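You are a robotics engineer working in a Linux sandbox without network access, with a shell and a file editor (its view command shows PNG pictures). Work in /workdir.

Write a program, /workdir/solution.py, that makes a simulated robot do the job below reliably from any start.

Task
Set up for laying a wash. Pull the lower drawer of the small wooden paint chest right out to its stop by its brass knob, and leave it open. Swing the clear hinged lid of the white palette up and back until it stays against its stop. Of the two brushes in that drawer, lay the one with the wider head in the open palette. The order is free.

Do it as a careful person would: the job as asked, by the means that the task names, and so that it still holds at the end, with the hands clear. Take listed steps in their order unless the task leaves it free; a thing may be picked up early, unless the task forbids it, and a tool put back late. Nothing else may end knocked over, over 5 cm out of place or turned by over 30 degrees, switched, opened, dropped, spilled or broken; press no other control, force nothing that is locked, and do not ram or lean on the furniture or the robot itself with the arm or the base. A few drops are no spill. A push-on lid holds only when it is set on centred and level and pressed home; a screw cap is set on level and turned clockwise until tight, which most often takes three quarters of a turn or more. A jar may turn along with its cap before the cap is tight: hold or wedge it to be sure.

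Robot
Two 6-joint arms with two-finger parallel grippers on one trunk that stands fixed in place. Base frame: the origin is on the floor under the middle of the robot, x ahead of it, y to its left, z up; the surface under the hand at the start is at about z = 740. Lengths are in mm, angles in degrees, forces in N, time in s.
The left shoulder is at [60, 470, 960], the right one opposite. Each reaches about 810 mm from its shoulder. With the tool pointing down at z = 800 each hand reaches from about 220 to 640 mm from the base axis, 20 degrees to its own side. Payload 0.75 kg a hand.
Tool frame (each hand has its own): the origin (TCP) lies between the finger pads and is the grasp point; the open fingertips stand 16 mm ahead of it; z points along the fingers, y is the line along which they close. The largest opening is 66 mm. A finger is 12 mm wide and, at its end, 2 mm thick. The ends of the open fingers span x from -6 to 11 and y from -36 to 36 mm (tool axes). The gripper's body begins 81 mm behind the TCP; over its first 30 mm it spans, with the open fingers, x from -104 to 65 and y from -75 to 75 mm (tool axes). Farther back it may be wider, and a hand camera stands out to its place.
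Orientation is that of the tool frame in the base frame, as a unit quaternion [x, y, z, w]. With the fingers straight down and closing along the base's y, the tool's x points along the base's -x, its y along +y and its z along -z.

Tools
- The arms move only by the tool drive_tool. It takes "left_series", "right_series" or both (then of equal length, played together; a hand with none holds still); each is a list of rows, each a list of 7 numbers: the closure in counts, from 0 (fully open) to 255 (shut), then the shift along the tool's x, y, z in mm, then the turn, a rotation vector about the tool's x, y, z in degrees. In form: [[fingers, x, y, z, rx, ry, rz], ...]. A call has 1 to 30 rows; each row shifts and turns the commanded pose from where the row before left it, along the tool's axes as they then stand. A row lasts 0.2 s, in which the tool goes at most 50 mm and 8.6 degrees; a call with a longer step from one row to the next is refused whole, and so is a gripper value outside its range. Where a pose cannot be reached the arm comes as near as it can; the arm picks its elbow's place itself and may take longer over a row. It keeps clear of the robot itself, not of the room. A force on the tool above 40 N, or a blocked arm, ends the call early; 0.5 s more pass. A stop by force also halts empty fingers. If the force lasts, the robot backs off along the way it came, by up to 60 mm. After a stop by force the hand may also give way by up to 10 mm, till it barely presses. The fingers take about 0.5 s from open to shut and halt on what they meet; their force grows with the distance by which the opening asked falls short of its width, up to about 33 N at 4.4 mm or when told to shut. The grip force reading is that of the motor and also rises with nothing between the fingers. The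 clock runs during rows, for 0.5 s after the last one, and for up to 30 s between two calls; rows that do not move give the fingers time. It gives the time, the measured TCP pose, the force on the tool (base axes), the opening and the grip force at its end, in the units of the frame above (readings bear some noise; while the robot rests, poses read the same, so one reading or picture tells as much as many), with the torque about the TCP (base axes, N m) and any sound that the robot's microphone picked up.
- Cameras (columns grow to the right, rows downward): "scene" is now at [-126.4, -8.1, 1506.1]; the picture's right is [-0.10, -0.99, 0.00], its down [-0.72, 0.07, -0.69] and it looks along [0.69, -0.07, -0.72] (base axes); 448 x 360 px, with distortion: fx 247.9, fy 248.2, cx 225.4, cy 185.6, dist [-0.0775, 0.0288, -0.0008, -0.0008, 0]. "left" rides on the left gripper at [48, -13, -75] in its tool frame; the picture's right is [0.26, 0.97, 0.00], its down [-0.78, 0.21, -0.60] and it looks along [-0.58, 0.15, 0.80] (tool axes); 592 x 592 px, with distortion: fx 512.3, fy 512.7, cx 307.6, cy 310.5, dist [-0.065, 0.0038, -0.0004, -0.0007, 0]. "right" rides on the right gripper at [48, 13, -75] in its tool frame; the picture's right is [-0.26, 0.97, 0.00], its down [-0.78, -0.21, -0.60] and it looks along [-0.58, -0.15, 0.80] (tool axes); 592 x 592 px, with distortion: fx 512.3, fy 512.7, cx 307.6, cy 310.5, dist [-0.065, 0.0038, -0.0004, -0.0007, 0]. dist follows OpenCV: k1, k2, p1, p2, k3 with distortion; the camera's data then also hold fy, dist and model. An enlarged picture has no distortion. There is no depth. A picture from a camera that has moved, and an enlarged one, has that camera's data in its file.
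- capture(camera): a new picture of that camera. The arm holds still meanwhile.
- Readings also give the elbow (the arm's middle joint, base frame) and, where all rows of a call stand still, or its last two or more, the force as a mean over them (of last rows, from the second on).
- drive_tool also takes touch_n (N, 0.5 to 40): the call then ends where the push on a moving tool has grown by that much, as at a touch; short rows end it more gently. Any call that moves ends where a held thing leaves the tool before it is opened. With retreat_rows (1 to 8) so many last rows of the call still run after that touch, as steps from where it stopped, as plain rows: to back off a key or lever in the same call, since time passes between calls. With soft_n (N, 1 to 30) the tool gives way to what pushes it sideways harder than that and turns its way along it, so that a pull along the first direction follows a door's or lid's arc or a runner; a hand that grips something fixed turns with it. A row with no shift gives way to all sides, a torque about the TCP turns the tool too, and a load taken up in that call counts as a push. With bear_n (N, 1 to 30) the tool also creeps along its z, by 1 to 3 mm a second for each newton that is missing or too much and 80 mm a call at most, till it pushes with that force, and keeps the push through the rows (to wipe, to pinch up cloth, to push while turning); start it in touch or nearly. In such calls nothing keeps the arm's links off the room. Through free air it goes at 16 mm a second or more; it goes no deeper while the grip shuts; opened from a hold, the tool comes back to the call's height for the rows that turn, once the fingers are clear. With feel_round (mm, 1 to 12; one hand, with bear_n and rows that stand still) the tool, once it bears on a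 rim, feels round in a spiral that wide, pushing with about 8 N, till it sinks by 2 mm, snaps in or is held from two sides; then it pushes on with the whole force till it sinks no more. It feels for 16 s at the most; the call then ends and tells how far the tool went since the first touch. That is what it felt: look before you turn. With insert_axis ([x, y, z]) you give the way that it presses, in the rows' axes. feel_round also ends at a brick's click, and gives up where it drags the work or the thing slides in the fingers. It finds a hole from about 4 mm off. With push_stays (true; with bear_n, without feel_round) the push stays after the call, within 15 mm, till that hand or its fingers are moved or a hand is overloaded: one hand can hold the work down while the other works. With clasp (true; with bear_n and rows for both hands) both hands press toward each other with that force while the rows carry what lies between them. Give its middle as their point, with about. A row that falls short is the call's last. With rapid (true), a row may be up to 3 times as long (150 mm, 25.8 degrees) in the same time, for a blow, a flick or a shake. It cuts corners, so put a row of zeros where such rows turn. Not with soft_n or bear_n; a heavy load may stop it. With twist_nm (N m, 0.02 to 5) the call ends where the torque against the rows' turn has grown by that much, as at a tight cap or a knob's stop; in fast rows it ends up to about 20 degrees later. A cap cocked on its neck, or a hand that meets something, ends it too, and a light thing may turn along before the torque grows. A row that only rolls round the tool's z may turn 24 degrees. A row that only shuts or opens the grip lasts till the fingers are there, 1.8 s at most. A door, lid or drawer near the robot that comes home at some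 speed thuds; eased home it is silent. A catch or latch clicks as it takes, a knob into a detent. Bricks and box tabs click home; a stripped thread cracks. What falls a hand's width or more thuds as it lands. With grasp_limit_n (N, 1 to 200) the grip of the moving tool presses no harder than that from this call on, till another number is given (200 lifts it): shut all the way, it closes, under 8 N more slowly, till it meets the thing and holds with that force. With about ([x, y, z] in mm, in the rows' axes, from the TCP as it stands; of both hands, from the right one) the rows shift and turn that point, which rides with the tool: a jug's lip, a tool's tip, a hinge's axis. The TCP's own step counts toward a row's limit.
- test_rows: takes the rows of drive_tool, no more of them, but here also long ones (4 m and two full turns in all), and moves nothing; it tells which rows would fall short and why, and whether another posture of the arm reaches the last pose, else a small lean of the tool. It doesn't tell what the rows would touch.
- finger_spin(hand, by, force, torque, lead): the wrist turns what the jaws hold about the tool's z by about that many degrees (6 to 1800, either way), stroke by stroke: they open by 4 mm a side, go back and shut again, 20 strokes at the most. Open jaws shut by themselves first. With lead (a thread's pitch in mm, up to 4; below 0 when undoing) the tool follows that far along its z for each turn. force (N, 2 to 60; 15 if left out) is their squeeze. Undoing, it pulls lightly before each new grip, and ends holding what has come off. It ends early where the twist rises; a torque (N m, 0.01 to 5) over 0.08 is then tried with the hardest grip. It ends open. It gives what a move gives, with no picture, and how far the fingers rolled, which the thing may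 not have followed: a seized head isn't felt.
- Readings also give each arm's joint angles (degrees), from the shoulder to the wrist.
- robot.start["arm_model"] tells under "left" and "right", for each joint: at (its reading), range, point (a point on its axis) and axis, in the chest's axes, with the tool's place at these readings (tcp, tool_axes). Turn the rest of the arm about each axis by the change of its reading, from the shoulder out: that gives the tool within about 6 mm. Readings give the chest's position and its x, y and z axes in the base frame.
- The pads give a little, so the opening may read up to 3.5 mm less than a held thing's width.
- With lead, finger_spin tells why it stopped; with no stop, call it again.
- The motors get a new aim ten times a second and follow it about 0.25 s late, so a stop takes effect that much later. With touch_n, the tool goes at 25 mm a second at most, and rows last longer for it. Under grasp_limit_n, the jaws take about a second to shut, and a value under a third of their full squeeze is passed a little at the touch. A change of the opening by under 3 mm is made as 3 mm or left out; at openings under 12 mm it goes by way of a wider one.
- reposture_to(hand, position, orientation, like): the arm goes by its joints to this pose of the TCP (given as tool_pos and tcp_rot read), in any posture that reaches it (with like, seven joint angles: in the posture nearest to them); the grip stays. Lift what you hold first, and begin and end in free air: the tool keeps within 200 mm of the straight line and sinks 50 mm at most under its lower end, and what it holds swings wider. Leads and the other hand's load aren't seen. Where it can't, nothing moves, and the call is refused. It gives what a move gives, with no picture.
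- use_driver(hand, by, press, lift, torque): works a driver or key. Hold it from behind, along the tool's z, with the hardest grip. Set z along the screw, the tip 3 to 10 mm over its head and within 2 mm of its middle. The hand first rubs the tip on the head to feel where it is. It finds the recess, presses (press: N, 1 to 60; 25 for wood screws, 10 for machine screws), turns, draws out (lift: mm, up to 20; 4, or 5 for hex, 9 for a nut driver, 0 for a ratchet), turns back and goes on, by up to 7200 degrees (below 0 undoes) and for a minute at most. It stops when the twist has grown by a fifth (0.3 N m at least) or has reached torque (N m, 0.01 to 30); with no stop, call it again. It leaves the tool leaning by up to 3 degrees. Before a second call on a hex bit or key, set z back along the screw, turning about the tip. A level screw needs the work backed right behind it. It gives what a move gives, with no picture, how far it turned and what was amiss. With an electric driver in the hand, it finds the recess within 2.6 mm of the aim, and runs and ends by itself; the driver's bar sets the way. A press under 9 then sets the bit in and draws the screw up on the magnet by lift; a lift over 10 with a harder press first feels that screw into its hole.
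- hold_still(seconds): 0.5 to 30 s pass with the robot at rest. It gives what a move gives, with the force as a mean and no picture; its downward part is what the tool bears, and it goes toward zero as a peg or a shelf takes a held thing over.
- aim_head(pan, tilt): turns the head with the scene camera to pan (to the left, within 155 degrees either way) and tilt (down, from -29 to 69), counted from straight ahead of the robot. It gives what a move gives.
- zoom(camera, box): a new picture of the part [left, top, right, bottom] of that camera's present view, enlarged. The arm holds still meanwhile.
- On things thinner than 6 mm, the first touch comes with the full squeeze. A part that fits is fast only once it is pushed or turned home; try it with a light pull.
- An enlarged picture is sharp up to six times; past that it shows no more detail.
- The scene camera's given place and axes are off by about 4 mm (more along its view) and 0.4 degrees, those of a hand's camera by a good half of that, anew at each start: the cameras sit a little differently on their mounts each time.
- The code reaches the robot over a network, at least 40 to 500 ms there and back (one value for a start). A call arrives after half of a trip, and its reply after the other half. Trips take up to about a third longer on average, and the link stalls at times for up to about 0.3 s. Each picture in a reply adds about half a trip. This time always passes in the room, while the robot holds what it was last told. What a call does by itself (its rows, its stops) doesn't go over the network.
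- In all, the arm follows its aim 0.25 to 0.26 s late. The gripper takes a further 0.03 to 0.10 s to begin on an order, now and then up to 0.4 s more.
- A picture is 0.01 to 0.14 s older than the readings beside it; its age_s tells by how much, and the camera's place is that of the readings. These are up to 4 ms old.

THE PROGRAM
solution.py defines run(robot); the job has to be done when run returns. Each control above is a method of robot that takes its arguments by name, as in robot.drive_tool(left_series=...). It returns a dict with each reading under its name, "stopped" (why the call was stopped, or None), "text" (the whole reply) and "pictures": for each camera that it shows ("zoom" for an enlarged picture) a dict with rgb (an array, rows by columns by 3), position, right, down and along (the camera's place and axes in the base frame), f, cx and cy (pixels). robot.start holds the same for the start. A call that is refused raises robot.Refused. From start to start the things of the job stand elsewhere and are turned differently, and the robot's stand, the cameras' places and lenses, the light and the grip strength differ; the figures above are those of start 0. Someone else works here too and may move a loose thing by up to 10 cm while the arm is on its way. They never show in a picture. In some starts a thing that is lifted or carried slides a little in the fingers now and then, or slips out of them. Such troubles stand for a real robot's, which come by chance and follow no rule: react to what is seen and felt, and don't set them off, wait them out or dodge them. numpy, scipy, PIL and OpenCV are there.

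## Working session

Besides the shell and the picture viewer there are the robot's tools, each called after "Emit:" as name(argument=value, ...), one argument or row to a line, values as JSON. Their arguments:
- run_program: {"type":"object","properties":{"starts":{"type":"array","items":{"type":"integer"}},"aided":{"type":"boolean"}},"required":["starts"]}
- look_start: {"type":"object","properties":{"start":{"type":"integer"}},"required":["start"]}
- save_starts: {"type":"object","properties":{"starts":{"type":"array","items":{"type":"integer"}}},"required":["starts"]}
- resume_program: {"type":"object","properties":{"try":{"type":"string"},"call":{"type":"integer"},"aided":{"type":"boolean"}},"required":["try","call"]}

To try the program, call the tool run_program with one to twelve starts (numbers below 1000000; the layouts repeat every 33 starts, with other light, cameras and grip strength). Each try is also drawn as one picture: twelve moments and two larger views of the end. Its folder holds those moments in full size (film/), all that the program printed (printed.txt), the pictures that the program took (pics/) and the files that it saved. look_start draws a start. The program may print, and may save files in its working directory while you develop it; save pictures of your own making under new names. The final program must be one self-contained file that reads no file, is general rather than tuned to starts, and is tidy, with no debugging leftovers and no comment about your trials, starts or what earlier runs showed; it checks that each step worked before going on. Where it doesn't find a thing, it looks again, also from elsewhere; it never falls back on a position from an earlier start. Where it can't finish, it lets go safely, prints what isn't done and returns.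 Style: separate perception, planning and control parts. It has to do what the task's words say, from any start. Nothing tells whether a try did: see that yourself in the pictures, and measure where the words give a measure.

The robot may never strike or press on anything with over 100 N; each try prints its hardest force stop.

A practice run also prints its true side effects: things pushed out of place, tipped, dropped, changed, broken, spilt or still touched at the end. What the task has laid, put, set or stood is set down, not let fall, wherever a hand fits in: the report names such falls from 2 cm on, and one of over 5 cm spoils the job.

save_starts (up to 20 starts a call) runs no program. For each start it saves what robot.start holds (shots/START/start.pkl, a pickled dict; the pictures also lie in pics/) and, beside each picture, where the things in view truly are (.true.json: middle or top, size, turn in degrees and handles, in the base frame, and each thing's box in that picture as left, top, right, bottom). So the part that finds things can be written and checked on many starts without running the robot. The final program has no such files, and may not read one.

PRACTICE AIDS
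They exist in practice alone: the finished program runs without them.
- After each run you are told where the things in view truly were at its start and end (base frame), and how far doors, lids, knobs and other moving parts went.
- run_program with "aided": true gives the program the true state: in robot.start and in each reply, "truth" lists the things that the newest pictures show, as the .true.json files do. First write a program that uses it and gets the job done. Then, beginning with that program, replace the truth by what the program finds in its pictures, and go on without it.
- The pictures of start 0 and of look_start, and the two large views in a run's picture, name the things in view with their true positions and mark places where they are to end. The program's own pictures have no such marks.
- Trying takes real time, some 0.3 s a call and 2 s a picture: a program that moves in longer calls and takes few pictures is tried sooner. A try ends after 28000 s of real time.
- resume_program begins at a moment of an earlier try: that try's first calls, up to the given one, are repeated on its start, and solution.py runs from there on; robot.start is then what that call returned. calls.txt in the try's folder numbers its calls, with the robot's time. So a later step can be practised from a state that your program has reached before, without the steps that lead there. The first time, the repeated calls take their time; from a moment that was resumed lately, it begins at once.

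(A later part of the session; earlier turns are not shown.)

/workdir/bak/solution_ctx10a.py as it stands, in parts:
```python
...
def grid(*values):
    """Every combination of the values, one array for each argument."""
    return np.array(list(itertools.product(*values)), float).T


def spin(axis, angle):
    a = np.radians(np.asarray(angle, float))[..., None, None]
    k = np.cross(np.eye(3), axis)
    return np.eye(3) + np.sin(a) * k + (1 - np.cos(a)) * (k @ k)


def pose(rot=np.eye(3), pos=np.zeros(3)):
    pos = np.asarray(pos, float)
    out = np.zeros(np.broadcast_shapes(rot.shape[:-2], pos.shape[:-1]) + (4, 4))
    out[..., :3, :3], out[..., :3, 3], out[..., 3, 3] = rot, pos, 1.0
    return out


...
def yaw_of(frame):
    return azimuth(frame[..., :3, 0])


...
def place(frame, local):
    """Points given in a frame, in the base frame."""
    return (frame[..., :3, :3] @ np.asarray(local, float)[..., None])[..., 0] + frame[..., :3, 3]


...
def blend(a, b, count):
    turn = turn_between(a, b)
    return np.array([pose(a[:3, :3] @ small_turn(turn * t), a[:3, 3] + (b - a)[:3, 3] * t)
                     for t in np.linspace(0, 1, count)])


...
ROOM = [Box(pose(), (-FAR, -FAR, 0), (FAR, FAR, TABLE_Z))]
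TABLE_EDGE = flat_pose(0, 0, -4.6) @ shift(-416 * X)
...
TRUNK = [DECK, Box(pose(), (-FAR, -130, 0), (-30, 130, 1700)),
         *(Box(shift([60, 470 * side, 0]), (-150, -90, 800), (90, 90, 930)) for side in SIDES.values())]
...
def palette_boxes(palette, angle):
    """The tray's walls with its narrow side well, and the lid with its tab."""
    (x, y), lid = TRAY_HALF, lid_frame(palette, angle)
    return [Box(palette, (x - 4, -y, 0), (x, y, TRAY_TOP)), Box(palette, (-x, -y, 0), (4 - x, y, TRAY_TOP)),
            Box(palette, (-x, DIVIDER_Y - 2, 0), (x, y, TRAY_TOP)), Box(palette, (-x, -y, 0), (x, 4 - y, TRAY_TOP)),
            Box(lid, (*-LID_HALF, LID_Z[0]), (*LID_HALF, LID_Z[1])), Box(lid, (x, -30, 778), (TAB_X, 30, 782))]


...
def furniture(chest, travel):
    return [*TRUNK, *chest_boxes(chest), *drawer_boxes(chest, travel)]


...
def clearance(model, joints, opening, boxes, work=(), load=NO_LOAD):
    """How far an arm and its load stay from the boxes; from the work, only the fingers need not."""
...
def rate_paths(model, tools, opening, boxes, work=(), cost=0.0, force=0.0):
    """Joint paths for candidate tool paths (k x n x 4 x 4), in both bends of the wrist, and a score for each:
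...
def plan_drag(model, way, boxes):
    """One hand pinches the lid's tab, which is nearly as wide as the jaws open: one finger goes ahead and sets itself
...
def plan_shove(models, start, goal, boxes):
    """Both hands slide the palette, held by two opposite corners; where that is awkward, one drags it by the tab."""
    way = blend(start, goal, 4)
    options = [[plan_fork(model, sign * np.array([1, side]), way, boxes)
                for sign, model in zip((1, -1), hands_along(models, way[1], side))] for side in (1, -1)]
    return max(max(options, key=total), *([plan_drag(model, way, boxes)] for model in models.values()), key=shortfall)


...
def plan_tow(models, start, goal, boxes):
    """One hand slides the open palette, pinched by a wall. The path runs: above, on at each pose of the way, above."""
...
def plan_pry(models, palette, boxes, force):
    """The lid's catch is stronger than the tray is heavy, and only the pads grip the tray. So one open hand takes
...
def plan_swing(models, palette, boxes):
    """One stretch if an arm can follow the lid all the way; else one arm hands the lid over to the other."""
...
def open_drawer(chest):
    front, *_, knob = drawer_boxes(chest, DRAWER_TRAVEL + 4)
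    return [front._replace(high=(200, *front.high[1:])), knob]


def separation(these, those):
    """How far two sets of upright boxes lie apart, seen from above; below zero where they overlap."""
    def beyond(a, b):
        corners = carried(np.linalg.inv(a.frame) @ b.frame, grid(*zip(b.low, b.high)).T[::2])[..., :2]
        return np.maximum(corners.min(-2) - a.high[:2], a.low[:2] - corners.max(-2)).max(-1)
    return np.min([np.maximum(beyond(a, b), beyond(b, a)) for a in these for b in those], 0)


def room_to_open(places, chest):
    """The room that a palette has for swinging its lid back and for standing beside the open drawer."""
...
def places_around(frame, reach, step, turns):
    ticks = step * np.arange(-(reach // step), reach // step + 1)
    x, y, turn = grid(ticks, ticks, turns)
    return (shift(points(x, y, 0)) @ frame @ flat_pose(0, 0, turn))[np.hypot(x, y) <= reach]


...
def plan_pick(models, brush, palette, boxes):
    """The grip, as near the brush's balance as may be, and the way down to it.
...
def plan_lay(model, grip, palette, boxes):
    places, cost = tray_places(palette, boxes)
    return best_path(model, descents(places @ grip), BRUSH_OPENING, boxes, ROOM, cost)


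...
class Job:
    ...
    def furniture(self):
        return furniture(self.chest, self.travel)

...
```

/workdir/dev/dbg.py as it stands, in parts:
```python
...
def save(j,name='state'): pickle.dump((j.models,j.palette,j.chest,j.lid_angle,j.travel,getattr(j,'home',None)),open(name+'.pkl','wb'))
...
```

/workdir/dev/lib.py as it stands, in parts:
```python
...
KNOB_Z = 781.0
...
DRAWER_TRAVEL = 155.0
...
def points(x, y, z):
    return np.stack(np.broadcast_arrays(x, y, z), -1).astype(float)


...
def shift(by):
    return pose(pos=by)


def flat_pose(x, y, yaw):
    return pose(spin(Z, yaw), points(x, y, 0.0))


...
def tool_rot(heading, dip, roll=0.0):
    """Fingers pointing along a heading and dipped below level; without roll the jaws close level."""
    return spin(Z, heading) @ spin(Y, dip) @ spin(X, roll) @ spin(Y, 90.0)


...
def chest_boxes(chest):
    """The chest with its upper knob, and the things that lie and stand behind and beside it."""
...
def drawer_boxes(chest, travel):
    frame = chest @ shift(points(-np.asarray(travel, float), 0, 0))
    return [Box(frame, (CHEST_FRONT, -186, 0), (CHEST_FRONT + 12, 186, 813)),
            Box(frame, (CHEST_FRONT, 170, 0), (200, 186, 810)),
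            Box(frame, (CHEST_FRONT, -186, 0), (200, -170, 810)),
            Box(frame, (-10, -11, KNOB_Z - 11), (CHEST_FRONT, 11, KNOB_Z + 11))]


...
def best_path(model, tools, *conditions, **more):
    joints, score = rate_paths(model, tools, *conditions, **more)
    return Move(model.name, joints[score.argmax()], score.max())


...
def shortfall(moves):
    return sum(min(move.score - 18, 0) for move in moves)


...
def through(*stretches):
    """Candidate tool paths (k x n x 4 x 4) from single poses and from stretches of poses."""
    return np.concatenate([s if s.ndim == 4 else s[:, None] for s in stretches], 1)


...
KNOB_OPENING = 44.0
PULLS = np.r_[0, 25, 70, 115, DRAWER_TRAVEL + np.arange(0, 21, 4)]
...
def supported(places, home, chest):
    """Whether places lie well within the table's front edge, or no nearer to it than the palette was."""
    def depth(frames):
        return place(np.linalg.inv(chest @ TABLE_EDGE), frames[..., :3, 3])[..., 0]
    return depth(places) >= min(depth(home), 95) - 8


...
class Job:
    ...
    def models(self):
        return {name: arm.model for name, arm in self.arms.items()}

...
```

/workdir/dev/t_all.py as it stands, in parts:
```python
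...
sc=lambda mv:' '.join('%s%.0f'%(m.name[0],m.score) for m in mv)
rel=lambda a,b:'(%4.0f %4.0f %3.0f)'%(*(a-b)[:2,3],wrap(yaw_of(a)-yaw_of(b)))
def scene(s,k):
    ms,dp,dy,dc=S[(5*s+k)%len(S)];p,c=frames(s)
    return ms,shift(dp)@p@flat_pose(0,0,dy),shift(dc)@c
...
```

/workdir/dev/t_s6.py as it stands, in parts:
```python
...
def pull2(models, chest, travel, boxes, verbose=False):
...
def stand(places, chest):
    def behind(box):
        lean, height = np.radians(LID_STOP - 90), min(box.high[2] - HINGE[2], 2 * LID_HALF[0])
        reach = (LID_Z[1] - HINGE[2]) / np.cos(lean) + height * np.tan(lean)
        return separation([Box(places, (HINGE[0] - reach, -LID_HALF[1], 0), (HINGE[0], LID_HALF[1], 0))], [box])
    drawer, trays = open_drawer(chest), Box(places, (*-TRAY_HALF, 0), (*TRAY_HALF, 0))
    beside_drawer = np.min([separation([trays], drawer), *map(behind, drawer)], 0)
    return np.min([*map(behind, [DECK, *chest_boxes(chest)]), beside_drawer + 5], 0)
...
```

Emit:
run_program(
  starts=[222,223,224,225,226,227,228,229,230,231,232,233],
)

```text
start 222: the program ran to its end; ended at 816 s after 277 calls; force stops 0; side effects: none; picture: runs/089_start222/film.png
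truly, at the start (base frame, mm): lower paint drawer middle [785.0, -240.0, 769.0], slid to 0.0 (shut 0.0, open 155.0); palette lid middle [406.0, 148.0, 784.0], turned to -0.0 degrees (shut 0.0, open 109.0); palette middle [407.0, 151.0, 756.0], turned -106.0 degrees
truly, at the end (base frame, mm): lower paint drawer middle [628.0, -255.0, 769.0], slid to 153.5 (shut 0.0, open 155.0); palette lid middle [486.0, 313.0, 853.0], turned to 109.0 degrees (shut 0.0, open 109.0); wide wash brush middle [391.0, 165.0, 751.0], turned 138.0 degrees; palette middle [402.0, 153.0, 756.0], turned -118.0 degrees
truly, parts that move: lower paint drawer slides from 0 (shut) to 155 (open) mm: 0 at the start, 0 to 155 on the way, 153.5 at the end; palette lid turns from 0 (shut) to 109 (open) degrees: -0 at the start, -0 to 109 on the way, 109 at the end; upper paint drawer slides from 0 (shut) to 155 (open) mm: 0 at the start, 0 to 0 on the way, 0 at the end
Done.

start 223: the program ran to its end; ended at 788 s after 292 calls; force stops 0; side effects: none; picture: runs/089_start223/film.png
truly, at the start (base frame, mm): lower paint drawer middle [784.0, -191.0, 769.0], slid to 0.0 (shut 0.0, open 155.0); palette lid middle [432.0, 18.0, 784.0], turned to -0.0 degrees (shut 0.0, open 109.0); palette middle [429.0, 17.0, 756.0], turned 27.0 degrees
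truly, at the end (base frame, mm): lower paint drawer middle [627.0, -206.0, 769.0], slid to 154.4 (shut 0.0, open 155.0); palette lid middle [211.0, -7.0, 853.0], turned to 109.0 degrees (shut 0.0, open 109.0); wide wash brush middle [389.0, -7.0, 752.0], turned -54.0 degrees; palette middle [391.0, 11.0, 756.0], turned 6.0 degrees
truly, parts that move: lower paint drawer slides from 0 (shut) to 155 (open) mm: 0 at the start, 0 to 155 on the way, 154.4 at the end; palette lid turns from 0 (shut) to 109 (open) degrees: -0 at the start, -0 to 109 on the way, 109 at the end; upper paint drawer slides from 0 (shut) to 155 (open) mm: 0 at the start, 0 to 0 on the way, 0 at the end
Done.

start 224: the program ran to its end; ended at 910 s after 312 calls; force stops 1, the hardest at 40 N; side effects: none; picture: runs/089_start224/film.png
truly, at the start (base frame, mm): lower paint drawer middle [785.0, -240.0, 769.0], slid to 0.0 (shut 0.0, open 155.0); palette lid middle [391.0, -38.0, 784.0], turned to -0.0 degrees (shut 0.0, open 109.0); palette middle [391.0, -35.0, 756.0], turned -90.0 degrees
truly, at the end (base frame, mm): lower paint drawer middle [628.0, -255.0, 769.0], slid to 154.4 (shut 0.0, open 155.0); palette lid middle [337.0, 168.0, 853.0], turned to 109.0 degrees (shut 0.0, open 109.0); wide wash brush middle [388.0, -4.0, 752.0], turned -128.0 degrees; palette middle [406.0, 1.0, 756.0], turned -68.0 degrees
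truly, parts that move: lower paint drawer slides from 0 (shut) to 155 (open) mm: 0 at the start, 0 to 155 on the way, 154.4 at the end; palette lid turns from 0 (shut) to 109 (open) degrees: -0 at the start, -0 to 109 on the way, 109 at the end; upper paint drawer slides from 0 (shut) to 155 (open) mm: 0 at the start, 0 to 0 on the way, 0 at the end; bucket handle turns from -36 (shut) to 100 (open) degrees: -36 at the start, -36 to -36 on the way, -36 at the end
Trouble: stopped in row 1 (right hand): the force on the tool passed its limit at 40 N (the readings are from after the stop); the commanded pose is now the measured one
Trouble: stopped in row 7 (right hand): the held thing left the tool; the commanded pose is now the measured one
Done.

start 225: the program ran to its end; ended at 752 s after 259 calls; force stops 0; side effects: none; picture: runs/089_start225/film.png
truly, at the start (base frame, mm): lower paint drawer middle [734.0, -241.0, 769.0], slid to 0.0 (shut 0.0, open 155.0); palette lid middle [401.0, 205.0, 784.0], turned to -0.0 degrees (shut 0.0, open 109.0); palette middle [403.0, 207.0, 756.0], turned -142.0 degrees
truly, at the end (base frame, mm): lower paint drawer middle [576.0, -256.0, 769.0], slid to 153.8 (shut 0.0, open 155.0); palette lid middle [546.0, 316.0, 853.0], turned to 109.0 degrees (shut 0.0, open 109.0); wide wash brush middle [407.0, 214.0, 750.0], turned 143.0 degrees; palette middle [403.0, 206.0, 756.0], turned -142.0 degrees
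truly, parts that move: lower paint drawer slides from 0 (shut) to 155 (open) mm: 0 at the start, 0 to 155 on the way, 153.8 at the end; palette lid turns from 0 (shut) to 109 (open) degrees: -0 at the start, -0 to 109 on the way, 109 at the end; upper paint drawer slides from 0 (shut) to 155 (open) mm: 0 at the start, 0 to 0 on the way, 0 at the end; easel frame turns from 0 (shut) to 7 (open) degrees: 0 at the start, 0 to 0 on the way, 0 at the end
Done.

start 226: the program ran to its end; ended at 1046 s after 335 calls; force stops 0; side effects: none; picture: runs/089_start226/film.png
truly, at the start (base frame, mm): lower paint drawer middle [784.0, -191.0, 769.0], slid to 0.0 (shut 0.0, open 155.0); palette lid middle [407.0, 170.0, 784.0], turned to -0.0 degrees (shut 0.0, open 109.0); palette middle [410.0, 170.0, 756.0], turned 174.0 degrees
truly, at the end (base frame, mm): lower paint drawer middle [629.0, -205.0, 769.0], slid to 153.7 (shut 0.0, open 155.0); palette lid middle [612.0, 204.0, 853.0], turned to 109.0 degrees (shut 0.0, open 109.0); wide wash brush middle [438.0, 196.0, 752.0], turned 126.0 degrees; palette middle [433.0, 183.0, 756.0], turned -173.0 degrees
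truly, parts that move: lower paint drawer slides from 0 (shut) to 155 (open) mm: 0 at the start, 0 to 155 on the way, 153.7 at the end; palette lid turns from 0 (shut) to 109 (open) degrees: -0 at the start, -0 to 109 on the way, 109 at the end; upper paint drawer slides from 0 (shut) to 155 (open) mm: 0 at the start, 0 to 0 on the way, 0 at the end
Trouble: the palette does not lie as it did
Done.

start 227: the program ran to its end; ended at 870 s after 306 calls; force stops 0; side effects: none; picture: runs/089_start227/film.png
truly, at the start (base frame, mm): lower paint drawer middle [784.0, -241.0, 769.0], slid to 0.0 (shut 0.0, open 155.0); palette lid middle [476.0, 153.0, 784.0], turned to -0.0 degrees (shut 0.0, open 109.0); palette middle [475.0, 156.0, 756.0], turned -65.0 degrees
truly, at the end (base frame, mm): lower paint drawer middle [626.0, -257.0, 769.0], slid to 155.0 (shut 0.0, open 155.0); palette lid middle [401.0, 322.0, 853.0], turned to 109.0 degrees (shut 0.0, open 109.0); wide wash brush middle [463.0, 150.0, 751.0], turned 175.0 degrees; palette middle [475.0, 158.0, 756.0], turned -66.0 degrees
truly, parts that move: lower paint drawer slides from 0 (shut) to 155 (open) mm: 0 at the start, 0 to 155 on the way, 155 at the end; palette lid turns from 0 (shut) to 109 (open) degrees: -0 at the start, -0 to 109 on the way, 109 at the end; upper paint drawer slides from 0 (shut) to 155 (open) mm: 0 at the start, 0 to 0 on the way, 0 at the end
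Done.

start 228: the program ran to its end; ended at 781 s after 290 calls; force stops 0; side effects: none; picture: runs/089_start228/film.png
truly, at the start (base frame, mm): lower paint drawer middle [784.0, -241.0, 769.0], slid to 0.0 (shut 0.0, open 155.0); palette lid middle [411.0, 72.0, 784.0], turned to -0.0 degrees (shut 0.0, open 109.0); palette middle [408.0, 72.0, 756.0], turned 3.0 degrees
truly, at the end (base frame, mm): lower paint drawer middle [627.0, -255.0, 769.0], slid to 155.0 (shut 0.0, open 155.0); palette lid middle [230.0, 19.0, 853.0], turned to 109.0 degrees (shut 0.0, open 109.0); wide wash brush middle [401.0, 59.0, 750.0], turned -75.0 degrees; palette middle [403.0, 70.0, 756.0], turned 17.0 degrees
truly, parts that move: lower paint drawer slides from 0 (shut) to 155 (open) mm: 0 at the start, 0 to 155 on the way, 155 at the end; palette lid turns from 0 (shut) to 109 (open) degrees: -0 at the start, -0 to 109 on the way, 109 at the end; upper paint drawer slides from 0 (shut) to 155 (open) mm: 0 at the start, 0 to 0 on the way, 0 at the end
Trouble: stopped in row 6 (right hand): the held thing left the tool; the commanded pose is now the measured one
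Done.

start 229: the program ran to its end; ended at 949 s after 352 calls; force stops 0; side effects: none; picture: runs/089_start229/film.png
truly, at the start (base frame, mm): lower paint drawer middle [834.0, -241.0, 769.0], slid to 0.0 (shut 0.0, open 155.0); palette lid middle [556.0, 156.0, 784.0], turned to -0.0 degrees (shut 0.0, open 109.0); palette middle [555.0, 159.0, 756.0], turned -62.0 degrees
truly, at the end (base frame, mm): lower paint drawer middle [675.0, -257.0, 769.0], slid to 155.0 (shut 0.0, open 155.0); palette lid middle [474.0, 319.0, 853.0], turned to 109.0 degrees (shut 0.0, open 109.0); wide wash brush middle [538.0, 148.0, 750.0], turned -3.0 degrees; palette middle [555.0, 158.0, 756.0], turned -63.0 degrees
truly, parts that move: lower paint drawer slides from 0 (shut) to 155 (open) mm: 0 at the start, 0 to 155 on the way, 155 at the end; palette lid turns from 0 (shut) to 109 (open) degrees: -0 at the start, -0 to 109 on the way, 109 at the end; upper paint drawer slides from 0 (shut) to 155 (open) mm: 0 at the start, 0 to 0 on the way, 0 at the end
Trouble: stopped in row 7 (right hand): the held thing left the tool; the commanded pose is now the measured one
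Trouble: the brush has slid in the fingers
Done.

start 230: the program ran to its end; ended at 928 s after 337 calls; force stops 0; side effects: none; picture: runs/089_start230/film.png
truly, at the start (base frame, mm): lower paint drawer middle [784.0, -191.0, 769.0], slid to 0.0 (shut 0.0, open 155.0); palette lid middle [444.0, 141.0, 784.0], turned to -0.0 degrees (shut 0.0, open 109.0); palette middle [444.0, 138.0, 756.0], turned 83.0 degrees
truly, at the end (base frame, mm): lower paint drawer middle [629.0, -207.0, 769.0], slid to 153.1 (shut 0.0, open 155.0); palette lid middle [477.0, -30.0, 853.0], turned to 109.0 degrees (shut 0.0, open 109.0); wide wash brush middle [467.0, 151.0, 750.0], turned 163.0 degrees; palette middle [441.0, 147.0, 756.0], turned 102.0 degrees
truly, parts that move: lower paint drawer slides from 0 (shut) to 155 (open) mm: 0 at the start, 0 to 155 on the way, 153.1 at the end; palette lid turns from 0 (shut) to 109 (open) degrees: -0 at the start, -0 to 109 on the way, 109 at the end; upper paint drawer slides from 0 (shut) to 155 (open) mm: 0 at the start, 0 to 0 on the way, 0 at the end
Trouble: stopped in row 10 (right hand): the held thing left the tool; the commanded pose is now the measured one
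Done.

start 231: the program ran to its end; ended at 638 s after 237 calls; force stops 0; side effects: none; picture: runs/089_start231/film.png
truly, at the start (base frame, mm): lower paint drawer middle [835.0, -290.0, 769.0], slid to 0.0 (shut 0.0, open 155.0); palette lid middle [444.0, -77.0, 784.0], turned to -0.0 degrees (shut 0.0, open 109.0); palette middle [447.0, -77.0, 756.0], turned 175.0 degrees
truly, at the end (base frame, mm): lower paint drawer middle [678.0, -305.0, 769.0], slid to 153.7 (shut 0.0, open 155.0); palette lid middle [572.0, -126.0, 853.0], turned to 109.0 degrees (shut 0.0, open 109.0); wide wash brush middle [407.0, -40.0, 751.0], turned -82.0 degrees; palette middle [404.0, -58.0, 756.0], turned 158.0 degrees
truly, parts that move: lower paint drawer slides from 0 (shut) to 155 (open) mm: 0 at the start, 0 to 155 on the way, 153.7 at the end; palette lid turns from 0 (shut) to 109 (open) degrees: -0 at the start, -0 to 109 on the way, 109 at the end; upper paint drawer slides from 0 (shut) to 155 (open) mm: 0 at the start, 0 to 0 on the way, 0 at the end
Done.

start 232: the program ran to its end; ended at 592 s after 223 calls; force stops 0; side effects: none; picture: runs/089_start232/film.png
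truly, at the start (base frame, mm): lower paint drawer middle [735.0, -290.0, 769.0], slid to 0.0 (shut 0.0, open 155.0); palette lid middle [421.0, 101.0, 784.0], turned to -0.0 degrees (shut 0.0, open 109.0); palette middle [419.0, 103.0, 756.0], turned -55.0 degrees
truly, at the end (base frame, mm): lower paint drawer middle [578.0, -305.0, 769.0], slid to 154.8 (shut 0.0, open 155.0); palette lid middle [316.0, 254.0, 853.0], turned to 109.0 degrees (shut 0.0, open 109.0); wide wash brush middle [402.0, 101.0, 752.0], turned -116.0 degrees; palette middle [418.0, 105.0, 756.0], turned -56.0 degrees
truly, parts that move: lower paint drawer slides from 0 (shut) to 155 (open) mm: 0 at the start, 0 to 155 on the way, 154.8 at the end; palette lid turns from 0 (shut) to 109 (open) degrees: -0 at the start, -0 to 109 on the way, 109 at the end; upper paint drawer slides from 0 (shut) to 155 (open) mm: 0 at the start, 0 to 0 on the way, 0 at the end; easel frame turns from 0 (shut) to 7 (open) degrees: 0 at the start, 0 to 0 on the way, 0 at the end
Done.

start 233: the program ran to its end; ended at 717 s after 280 calls; force stops 0; side effects: none; picture: runs/089_start233/film.png
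truly, at the start (base frame, mm): lower paint drawer middle [784.0, -241.0, 769.0], slid to 0.0 (shut 0.0, open 155.0); palette lid middle [386.0, 110.0, 784.0], turned to -0.0 degrees (shut 0.0, open 109.0); palette middle [389.0, 111.0, 756.0], turned -172.0 degrees
truly, at the end (base frame, mm): lower paint drawer middle [631.0, -253.0, 769.0], slid to 154.3 (shut 0.0, open 155.0); palette lid middle [560.0, 175.0, 853.0], turned to 109.0 degrees (shut 0.0, open 109.0); wide wash brush middle [361.0, 118.0, 751.0], turned -86.0 degrees; palette middle [391.0, 112.0, 756.0], turned -159.0 degrees
truly, parts that move: lower paint drawer slides from 0 (shut) to 155 (open) mm: 0 at the start, 0 to 155 on the way, 154.3 at the end; palette lid turns from 0 (shut) to 109 (open) degrees: -0 at the start, -0 to 109 on the way, 109 at the end; upper paint drawer slides from 0 (shut) to 155 (open) mm: 0 at the start, 0 to 0 on the way, 0 at the end
Trouble: stopped in row 6 (right hand): the held thing left the tool; the commanded pose is now the measured one
Done.
```

```bash
cd /workdir
cd dev; cat > t_s6b.py <<'E'
from t_s6 import *
def drag_dbg(model, way, boxes):
    import lib
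    bp=lib.best_path
    def b2(model,tools,*a,**k):
        j,s=rate_paths(model,tools,*a,**k);dip, roll, side = grid((66, 54, 42, 30), (0, 180), (1, -1))
        for i in np.argsort(-s)[:3]:
            n=i%len(dip);print('     ',dip[n],roll[n],side[n],'%.0f'%s[i],j[i,0],j[i,4],j[i,-1],clearance(model,j[i],66,boxes,ROOM))
        return bp(model,tools,*a,**k)
    lib.best_path=b2;r=plan_drag(model,way,boxes);lib.best_path=bp;return r
def depth(g,c): return place(np.linalg.inv(c @ TABLE_EDGE), g[..., :3, 3])[..., 0]
for k in range(4):
    ms,h,c=scene(6,k);print('home',h[:2,3],yaw_of(h),'chest',c[:2,3],yaw_of(c))
    print(' pull at home',sc([pull2(ms,c,0,[*TRUNK,*palette_boxes(h,0)])]))
    P=places_around(h,36,4,np.arange(-20,21,2));r=stand(P,c);i=r.argmax();e=P[i];print(' stand',rel(e,h),r[i])
    W=places_around(h,260,5,np.arange(0,41,4));r=room_to_open(W,c);d=depth(W,c);B1=furniture(c,155)
    for dmin in (87,75,60):
        i=np.where((d>=dmin)&(W[:,1,3]<300),r,-99).argmax();g=W[i];T=[*B1,*palette_boxes(g,109)]
        o=''
        for b in ((-61,30,-90),(-70,-30,-90),(-50,90,-90)):
            try:
                gr,m=plan_pick(ms,c@pose(spin(Z,b[2]),[*b[:2],762]),g,T);o+=' '+sc([m])+'/'+sc([plan_lay(ms[m.name],gr,g,T)])
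            except Trouble as x: o+=' none'
        print('  d%d'%dmin,g[:2,3],'%.0f'%yaw_of(g),'room %.0f'%r[i],'| shove',sc(plan_shove(ms,h,g,B1)),'%.0f'%separation(palette_boxes(blend(h,g,9),0)[-2:],open_drawer(c)).min(),'| pry',sc(plan_pry(ms,g,B1,20)),sc(plan_pry(ms,g,B1,36)),'| swing',sc(plan_swing(ms,g,B1)),'| tow',sc([plan_tow(ms,g,e,B1)]),'%.0f'%stand(blend(g,e,9),c).min(),'| pick',o)
    drag_dbg(ms['left'],blend(h,g,4),B1)
E
python3 t_s6b.py
```

```text
home [291. 364.] 107.09419004008507 chest [727. 305.] 49.513988458001265
 pull at home l-4
 stand ( -28   20  20) 22.57180079431049
  d87 [391. 179.] 127 room 16 | shove l-inf r-inf -4 | pry l21 r24 l18 r21 | swing l26 r41 | tow l23 -6 | pick  l1/l24 l-6/l-inf l6/l23
  d75 [401. 149.] 127 room 26 | shove l-inf r-inf -0 | pry l21 r24 l18 r23 | swing l26 r41 | tow l23 -7 | pick  l1/l24 l-6/l-inf l6/l23
  d60 [406. 134.] 131 room 32 | shove l-inf r-inf 1 | pry l21 r24 l18 r23 | swing l25 r41 | tow l23 -7 | pick  l1/l24 l-6/l-inf l6/l23
      66.0 0.0 1.0 -inf [ -39.  -18.  153.   27.   53. -119.] [ -27.    7.  152.   42.   35. -142.] [ 40.  -4. 138.   8.  22. -20.] [ -1. -15.  -9.   2.  10.  20.  34.  53.  45.  82.]
      66.0 0.0 -1.0 -inf [ -33.   -6.  141.   20.   61. -137.] [ -27.    6.  153.   42.   35. -143.] [ 40.  -4. 138.   8.  22. -20.] [31. 17. 22. 11.  4. 20. 34. 53. 45. 82.]
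      66.0 180.0 1.0 -inf [-39. -18. 153.  27.  53.  61.] [-27.   7. 152.  42.  35.  38.] [ 40.  -4. 138.   8.  22. 160.] [  4. -12. -11.  -5.  10.  24.  34.  45.  33.  59.]
home [297. 367.] 106.73721661237838 chest [727. 304.] 49.513988458001265
 pull at home l5
 stand (   0  -36   8) 21.1143520314763
  d87 [392. 177.] 127 room 16 | shove l-inf r-inf -6 | pry l21 r24 l18 r22 | swing l26 r41 | tow l24 10 | pick  l3/l23 l-3/l-inf l7/l23
  d75 [412. 137.] 131 room 26 | shove l-inf r-inf -6 | pry l20 r24 l18 r23 | swing l24 r41 | tow l24 12 | pick  l3/l23 l-3/l-inf l7/l23
  d60 [407. 132.] 131 room 33 | shove l-inf r-inf -3 | pry l21 r24 l19 r23 | swing l24 r41 | tow l24 15 | pick  l3/l23 l-3/l-inf l7/l23
      66.0 0.0 1.0 -inf [ -41.  -19.  154.   30.   53. -119.] [ -29.    6.  153.   45.   34. -142.] [ 41.  -4. 139.   9.  21. -16.] [ 1. -8. -4.  9. 17. 23. 37. 55. 47. 83.]
      66.0 0.0 -1.0 -inf [ -35.   -7.  142.   23.   60. -137.] [ -29.    5.  154.   45.   34. -143.] [ 41.  -4. 139.   9.  21. -16.] [39. 25. 27. 18. 11. 23. 37. 55. 47. 83.]
      66.0 180.0 1.0 -inf [-41. -19. 154.  30.  53.  61.] [-29.   6. 153.  45.  34.  38.] [ 41.  -4. 139.   9.  21. 164.] [11. -6. -9.  1. 17. 29. 37. 47. 35. 62.]
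home [292. 371.] 106.614420195125 chest [726. 305.] 49.513988458001265
 pull at home l5
 stand ( -24   24  20) 25.24227289330659
  d87 [392. 176.] 127 room 17 | shove l-inf r-inf -5 | pry l21 r24 l18 r22 | swing l26 r41 | tow l23 -12 | pick  l1/l24 l-5/l-inf l6/l23
  d75 [397. 156.] 127 room 24 | shove l-inf r-inf -2 | pry l21 r24 l18 r23 | swing l26 r41 | tow l23 -10 | pick  l1/l24 l-5/l-inf l6/l23
  d60 [402. 136.] 131 room 29 | shove l-inf r-inf -0 | pry l21 r23 l18 r23 | swing l24 r41 | tow l23 -10 | pick  l1/l24 l-5/l-inf l6/l23
      66.0 0.0 1.0 -inf [ -40.  -20.  154.   28.   53. -119.] [ -27.    5.  154.   43.   34. -142.] [ 42.  -4. 139.   6.  22. -16.] [ -0. -13.  -9.   4.  12.  20.  33.  50.  43.  80.]
      66.0 0.0 -1.0 -inf [ -34.   -8.  143.   21.   60. -137.] [ -28.    5.  155.   43.   34. -143.] [ 42.  -4. 139.   6.  22. -16.] [36. 20. 23. 13.  6. 20. 33. 50. 43. 80.]
      66.0 180.0 1.0 -inf [-40. -20. 154.  28.  53.  61.] [-27.   5. 154.  43.  34.  38.] [ 42.  -4. 139.   6.  22. 164.] [  6. -10. -11.  -3.  12.  24.  33.  42.  30.  56.]
home [286. 363.] 106.89718735236607 chest [717. 301.] 49.513988458001265
 pull at home l5
 stand ( -24   24  20) 20.600680834178746
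  d87 [391. 163.] 127 room 15 | shove l-inf r-inf -8 | pry l21 r24 l18 r23 | swing l26 r41 | tow l23 -14 | pick  l3/l23 l-3/l-inf l7/l23
  d75 [406. 133.] 131 room 23 | shove l-inf r-inf -7 | pry r-inf l-inf r-inf l-inf | swing l25 r41 | tow l23 -14 | pick  l3/l23 l-3/l-inf l7/l23
  d60 [401. 133.] 131 room 26 | shove l-inf r-inf -5 | pry l21 r23 l19 r23 | swing l25 r41 | tow l23 -13 | pick  l3/l23 l-3/l-inf l7/l23
      66.0 0.0 1.0 -inf [ -42.  -19.  153.   32.   53. -120.] [ -30.    6.  153.   46.   34. -142.] [ 38.  -5. 140.  13.  21. -20.] [ -1. -20. -12.  -2.   5.  18.  30.  49.  42.  79.]
      66.0 0.0 -1.0 -inf [ -36.   -7.  142.   25.   60. -138.] [ -30.    5.  154.   47.   34. -143.] [ 38.  -5. 140.  13.  21. -20.] [27. 13. 19.  7. -0. 18. 30. 49. 42. 79.]
      66.0 180.0 1.0 -inf [-42. -19. 153.  32.  53.  60.] [-30.   6. 153.  46.  34.  38.] [ 38.  -5. 140.  13.  21. 160.] [ -0. -17. -11.  -8.   5.  20.  30.  41.  29.  56.]
```

```bash
cd /workdir/dev; cat > t_s6c.py <<'E'
from t_s6 import *
def pull3(models, chest, travel, boxes, verbose=False):
    heading, dip, lean, rise = grid((0, -10, 10), (28, 36, 44, 52), (0, -20, 20, -35, 35, -50, 50),(0,15,30))
    travels = np.maximum(PULLS, travel)
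    on = pose(spin(X, lean)[:, None] @ tool_rot(heading[:, None], dip[:, None]+rise[:,None]*np.minimum(travels/DRAWER_TRAVEL,1)), points(-travels - 3, 0, KNOB_Z))
    tools = chest @ through(on[:, 0] @ shift(-60 * Z), on, shift([-15, 0, 50]) @ on[:, -1])
    work = [*ROOM, *chest_boxes(chest), *drawer_boxes(chest, np.r_[travel, travels, DRAWER_TRAVEL])]
    cost = abs(heading) * 0.4 + (dip - 28) * 0.25 + abs(lean) * 0.2 +rise*.2- 8
    if verbose:
        j,s=rate_paths(models['left'],tools,KNOB_OPENING,boxes,work,cost)
        for i in np.argsort(-s)[:3]:
            n=i%len(dip);print('   ',heading[n],dip[n],lean[n],rise[n],'%.1f'%s[i],j[i,1],j[i,-2],clearance(models['left'],j[i],KNOB_OPENING,boxes,work))
    return max((best_path(model, tools, KNOB_OPENING, boxes, work, cost) for model in models.values()), key=score_of)
if __name__=='__main__':
  for k in range(4):
    ms,h,c=scene(6,k);B=furniture(c,0)
    g=flat_pose(395,170,127)
    pull3(ms,c,0,[*TRUNK,*palette_boxes(g,0)],True)
    m=plan_drag(ms['left'],blend(h,h,4),B);print(' drag0',sc([m]),m.joints[4],[clearance(ms['left'],m.joints,66,[b]).min().round() for b in TRUNK])
    if k==0:
      for yaw in (95,107,119,131):
        print('yaw',yaw)
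        for y in range(330,150,-30):
            print('%4d'%y,' '.join('%4.0f/%4.0f/%4.0f'%(plan_drag(ms['left'],blend(h,p,4),B).score,shortfall(plan_pry(ms,p,B,20)),shortfall(plan_shove(ms,p,g,B))) for p in [flat_pose(x,y,yaw) for x in (330,355,380,405)]))
E
python3 t_s6c.py
```

```text
    0.0 28.0 0.0 0.0 -inf [30. nan nan nan nan nan] [46. nan nan nan nan nan] [nan nan nan nan nan nan nan nan nan nan nan nan]
    0.0 28.0 0.0 15.0 -inf [30. nan nan nan nan nan] [43. nan nan nan nan nan] [nan nan nan nan nan nan nan nan nan nan nan nan]
    0.0 28.0 0.0 30.0 -inf [30. nan nan nan nan nan] [40. nan nan nan nan nan] [nan nan nan nan nan nan nan nan nan nan nan nan]
 drag0 l-inf [ -27.    7.  152.   42.   35. -142.] [np.float64(-12.0), np.float64(278.0), np.float64(-15.0), np.float64(814.0)]
yaw 95
 330  -17/-inf/ -29  -17/-inf/ -29  -17/-inf/ -29  -17/-inf/ -30
 300  -17/-inf/ -29  -17/-inf/ -29  -17/-inf/ -29  -17/-inf/ -29
 270  -17/-inf/ -29  -17/-inf/ -29  -17/-inf/ -29  -17/-inf/ -29
 240  -17/-inf/ -29  -17/-inf/ -29  -17/-inf/ -29  -17/-inf/ -17
 210  -18/-inf/ -29  -18/-inf/ -29  -17/-inf/ -29  -17/-inf/  -6
 180  -18/-inf/ -29  -18/-inf/ -29  -18/-inf/ -29  -18/-inf/  -3
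yaw 107
 330  -17/-inf/ -30  -17/-inf/ -30  -17/-inf/ -29  -17/-inf/ -29
 300  -17/-inf/ -30  -17/-inf/ -30  -17/-inf/ -24  -17/-inf/ -20
 270  -18/-inf/ -29  -18/-inf/ -30  -18/  -4/  -7  -18/-inf/ -20
 240  -18/-inf/ -29  -18/ -25/ -25  -18/-inf/  -0  -18/-inf/  -9
 210  -19/-inf/ -29  -18/ -23/ -24  -18/-inf/   0  -18/-inf/  -2
 180  -21/-inf/ -29  -20/ -19/ -24  -19/-inf/   0  -18/-inf/   0
yaw 119
 330  -18/ -25/ -23  -18/-inf/ -35  -18/-inf/ -29  -18/-inf/ -29
 300  -19/ -20/ -21  -18/  -2/  -3  -18/-inf/  -3  -18/-inf/  -2
 270  -21/ -11/ -12  -20/   0/   0  -19/   0/   0  -19/  -6/   0
 240  -22/ -10/ -10  -22/   0/   0  -21/   0/   0  -20/   0/   0
 210  -24/ -10/ -10  -23/   0/   0  -22/   0/   0  -21/   0/   0
 180 -inf/  -7/ -10  -25/   0/   0  -24/   0/   0  -23/   0/   0
yaw 131
 330 -inf/  -0/  -5  -22/  -2/  -7  -21/-inf/-inf  -20/-inf/ -29
 300 -inf/   0/  -1 -inf/   0/  -1  -22/   0/  -2  -22/-inf/  -5
 270 -inf/   0/   0 -inf/   0/   0  -24/   0/   0  -24/   0/   0
 240 -inf/   0/   0 -inf/   0/   0 -inf/   0/   0  -25/   0/   0
 210 -inf/   0/   0 -inf/   0/   0 -inf/   0/   0 -inf/   0/   0
 180 -inf/   0/   0 -inf/   0/   0 -inf/   0/   0 -inf/   0/   0
    0.0 28.0 0.0 0.0 -inf [29. nan nan nan nan nan] [45. nan nan nan nan nan] [nan nan nan nan nan nan nan nan nan nan nan nan]
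    0.0 28.0 0.0 15.0 -inf [29. nan nan nan nan nan] [43. nan nan nan nan nan] [nan nan nan nan nan nan nan nan nan nan nan nan]
    0.0 28.0 0.0 30.0 -inf [29. nan nan nan nan nan] [39. nan nan nan nan nan] [nan nan nan nan nan nan nan nan nan nan nan nan]
 drag0 l-14 [-29.   5. 154.  45.  34.  37.] [np.float64(7.0), np.float64(307.0), np.float64(17.0), np.float64(840.0)]
    0.0 28.0 0.0 0.0 -inf [30. nan nan nan nan nan] [46. nan nan nan nan nan] [nan nan nan nan nan nan nan nan nan nan nan nan]
    0.0 28.0 0.0 15.0 -inf [30. nan nan nan nan nan] [43. nan nan nan nan nan] [nan nan nan nan nan nan nan nan nan nan nan nan]
    0.0 28.0 0.0 30.0 -inf [30. nan nan nan nan nan] [39. nan nan nan nan nan] [nan nan nan nan nan nan nan nan nan nan nan nan]
 drag0 l-inf [ -27.    5.  154.   43.   34. -142.] [np.float64(-10.0), np.float64(285.0), np.float64(-13.0), np.float64(821.0)]
    0.0 28.0 0.0 0.0 -inf [28. nan nan nan nan nan] [45. nan nan nan nan nan] [nan nan nan nan nan nan nan nan nan nan nan nan]
    0.0 28.0 0.0 15.0 -inf [28. nan nan nan nan nan] [42. nan nan nan nan nan] [nan nan nan nan nan nan nan nan nan nan nan nan]
    0.0 28.0 0.0 30.0 -inf [28. nan nan nan nan nan] [38. nan nan nan nan nan] [nan nan nan nan nan nan nan nan nan nan nan nan]
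 drag0 l-inf [ -30.    6.  153.   46.   34. -142.] [np.float64(-17.0), np.float64(274.0), np.float64(-20.0), np.float64(813.0)]
```

```bash
cd /workdir; ls runs/086_start204/pics | head -30; python3 - <<'E'
from PIL import Image
a=Image.open('runs/086_start204/pics/000_scene.png').convert('RGB');print(a.size)
a.crop((40,90,320,315)).resize((1120,900),Image.LANCZOS).save('/tmp/m.png')
E
```

```text
000_left.json
000_left.png
000_right.json
000_right.png
000_scene.json
000_scene.png
008_scene.json
008_scene.png
009_zoom.json
009_zoom.png
010_scene.json
010_scene.png
011_zoom.json
011_zoom.png
012_zoom.json
012_zoom.png
013_zoom.json
013_zoom.png
014_zoom.json
014_zoom.png
015_scene.json
015_scene.png
016_zoom.json
016_zoom.png
017_zoom.json
017_zoom.png
018_zoom.json
018_zoom.png
022_left.json
022_left.png
(448, 360)
```

View /tmp/m.png

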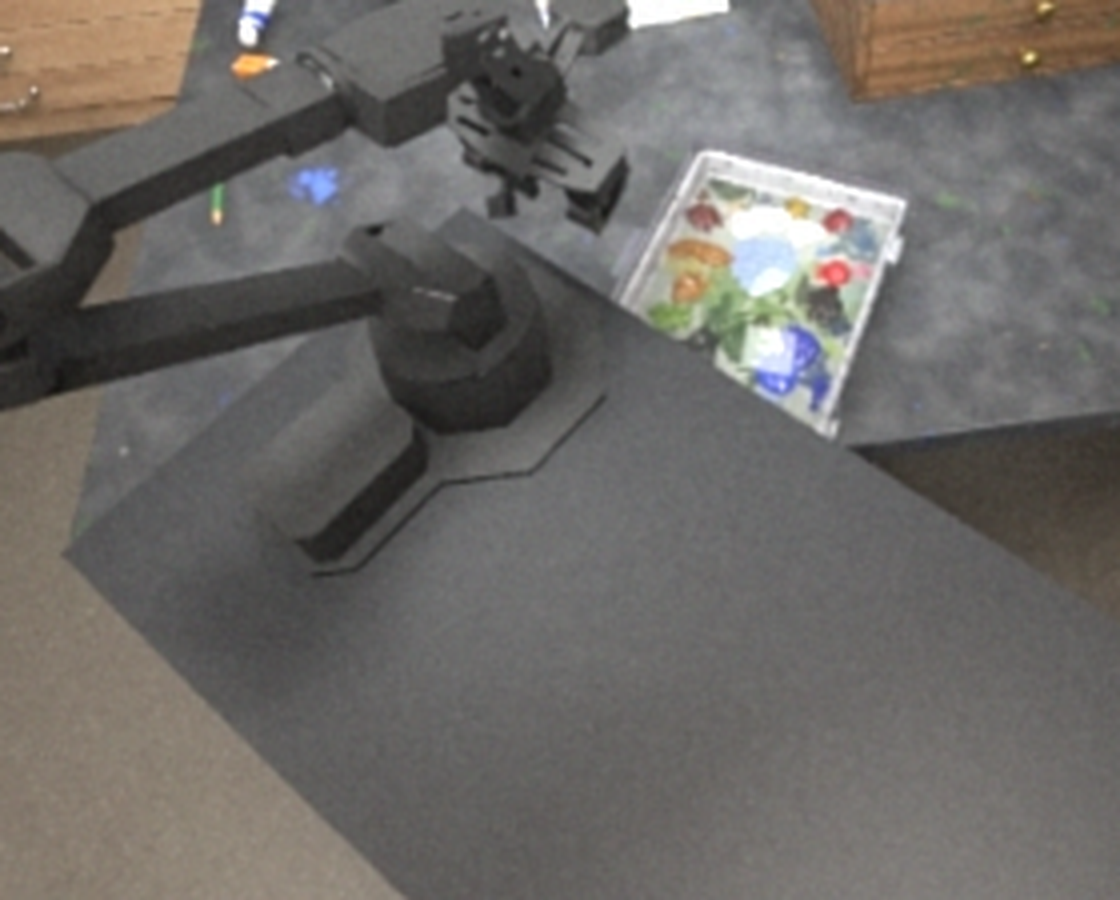

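```bash
cd /workdir
cd dev; cat > t_s6d.py <<'E'
from t_s6 import *
for s in range(33):
    o='%2d'%s
    for k in range(3):
        ms,h,c=scene(s,k);P=places_around(h,44,4,np.arange(-26,27,2));P=P[supported(P,h,c)]
        o+='  open %4.0f stand %4.0f'%(room_to_open(P,c).max(),stand(P,c).max())
    print(o)
E
python3 t_s6d.py | awk '$3<40'
```

```text
 0  open    7 stand    7  open    8 stand    8  open    9 stand    9
 6  open   -5 stand   44  open    2 stand   42  open   -4 stand   47
 8  open  -84 stand  -84  open  -83 stand  -83  open  -83 stand  -83
 9  open    2 stand    2  open    3 stand    3  open   -3 stand   -3
13  open   32 stand   32  open   28 stand   28  open   28 stand   28
21  open    3 stand    3  open   13 stand   13  open    6 stand    6
22  open    8 stand   20  open    7 stand   22  open   10 stand   22
23  open    7 stand    7  open   -1 stand   -1  open    6 stand    6
25  open   24 stand   24  open   31 stand   31  open   29 stand   29
26  open   22 stand   32  open   15 stand   29  open   11 stand   25
```

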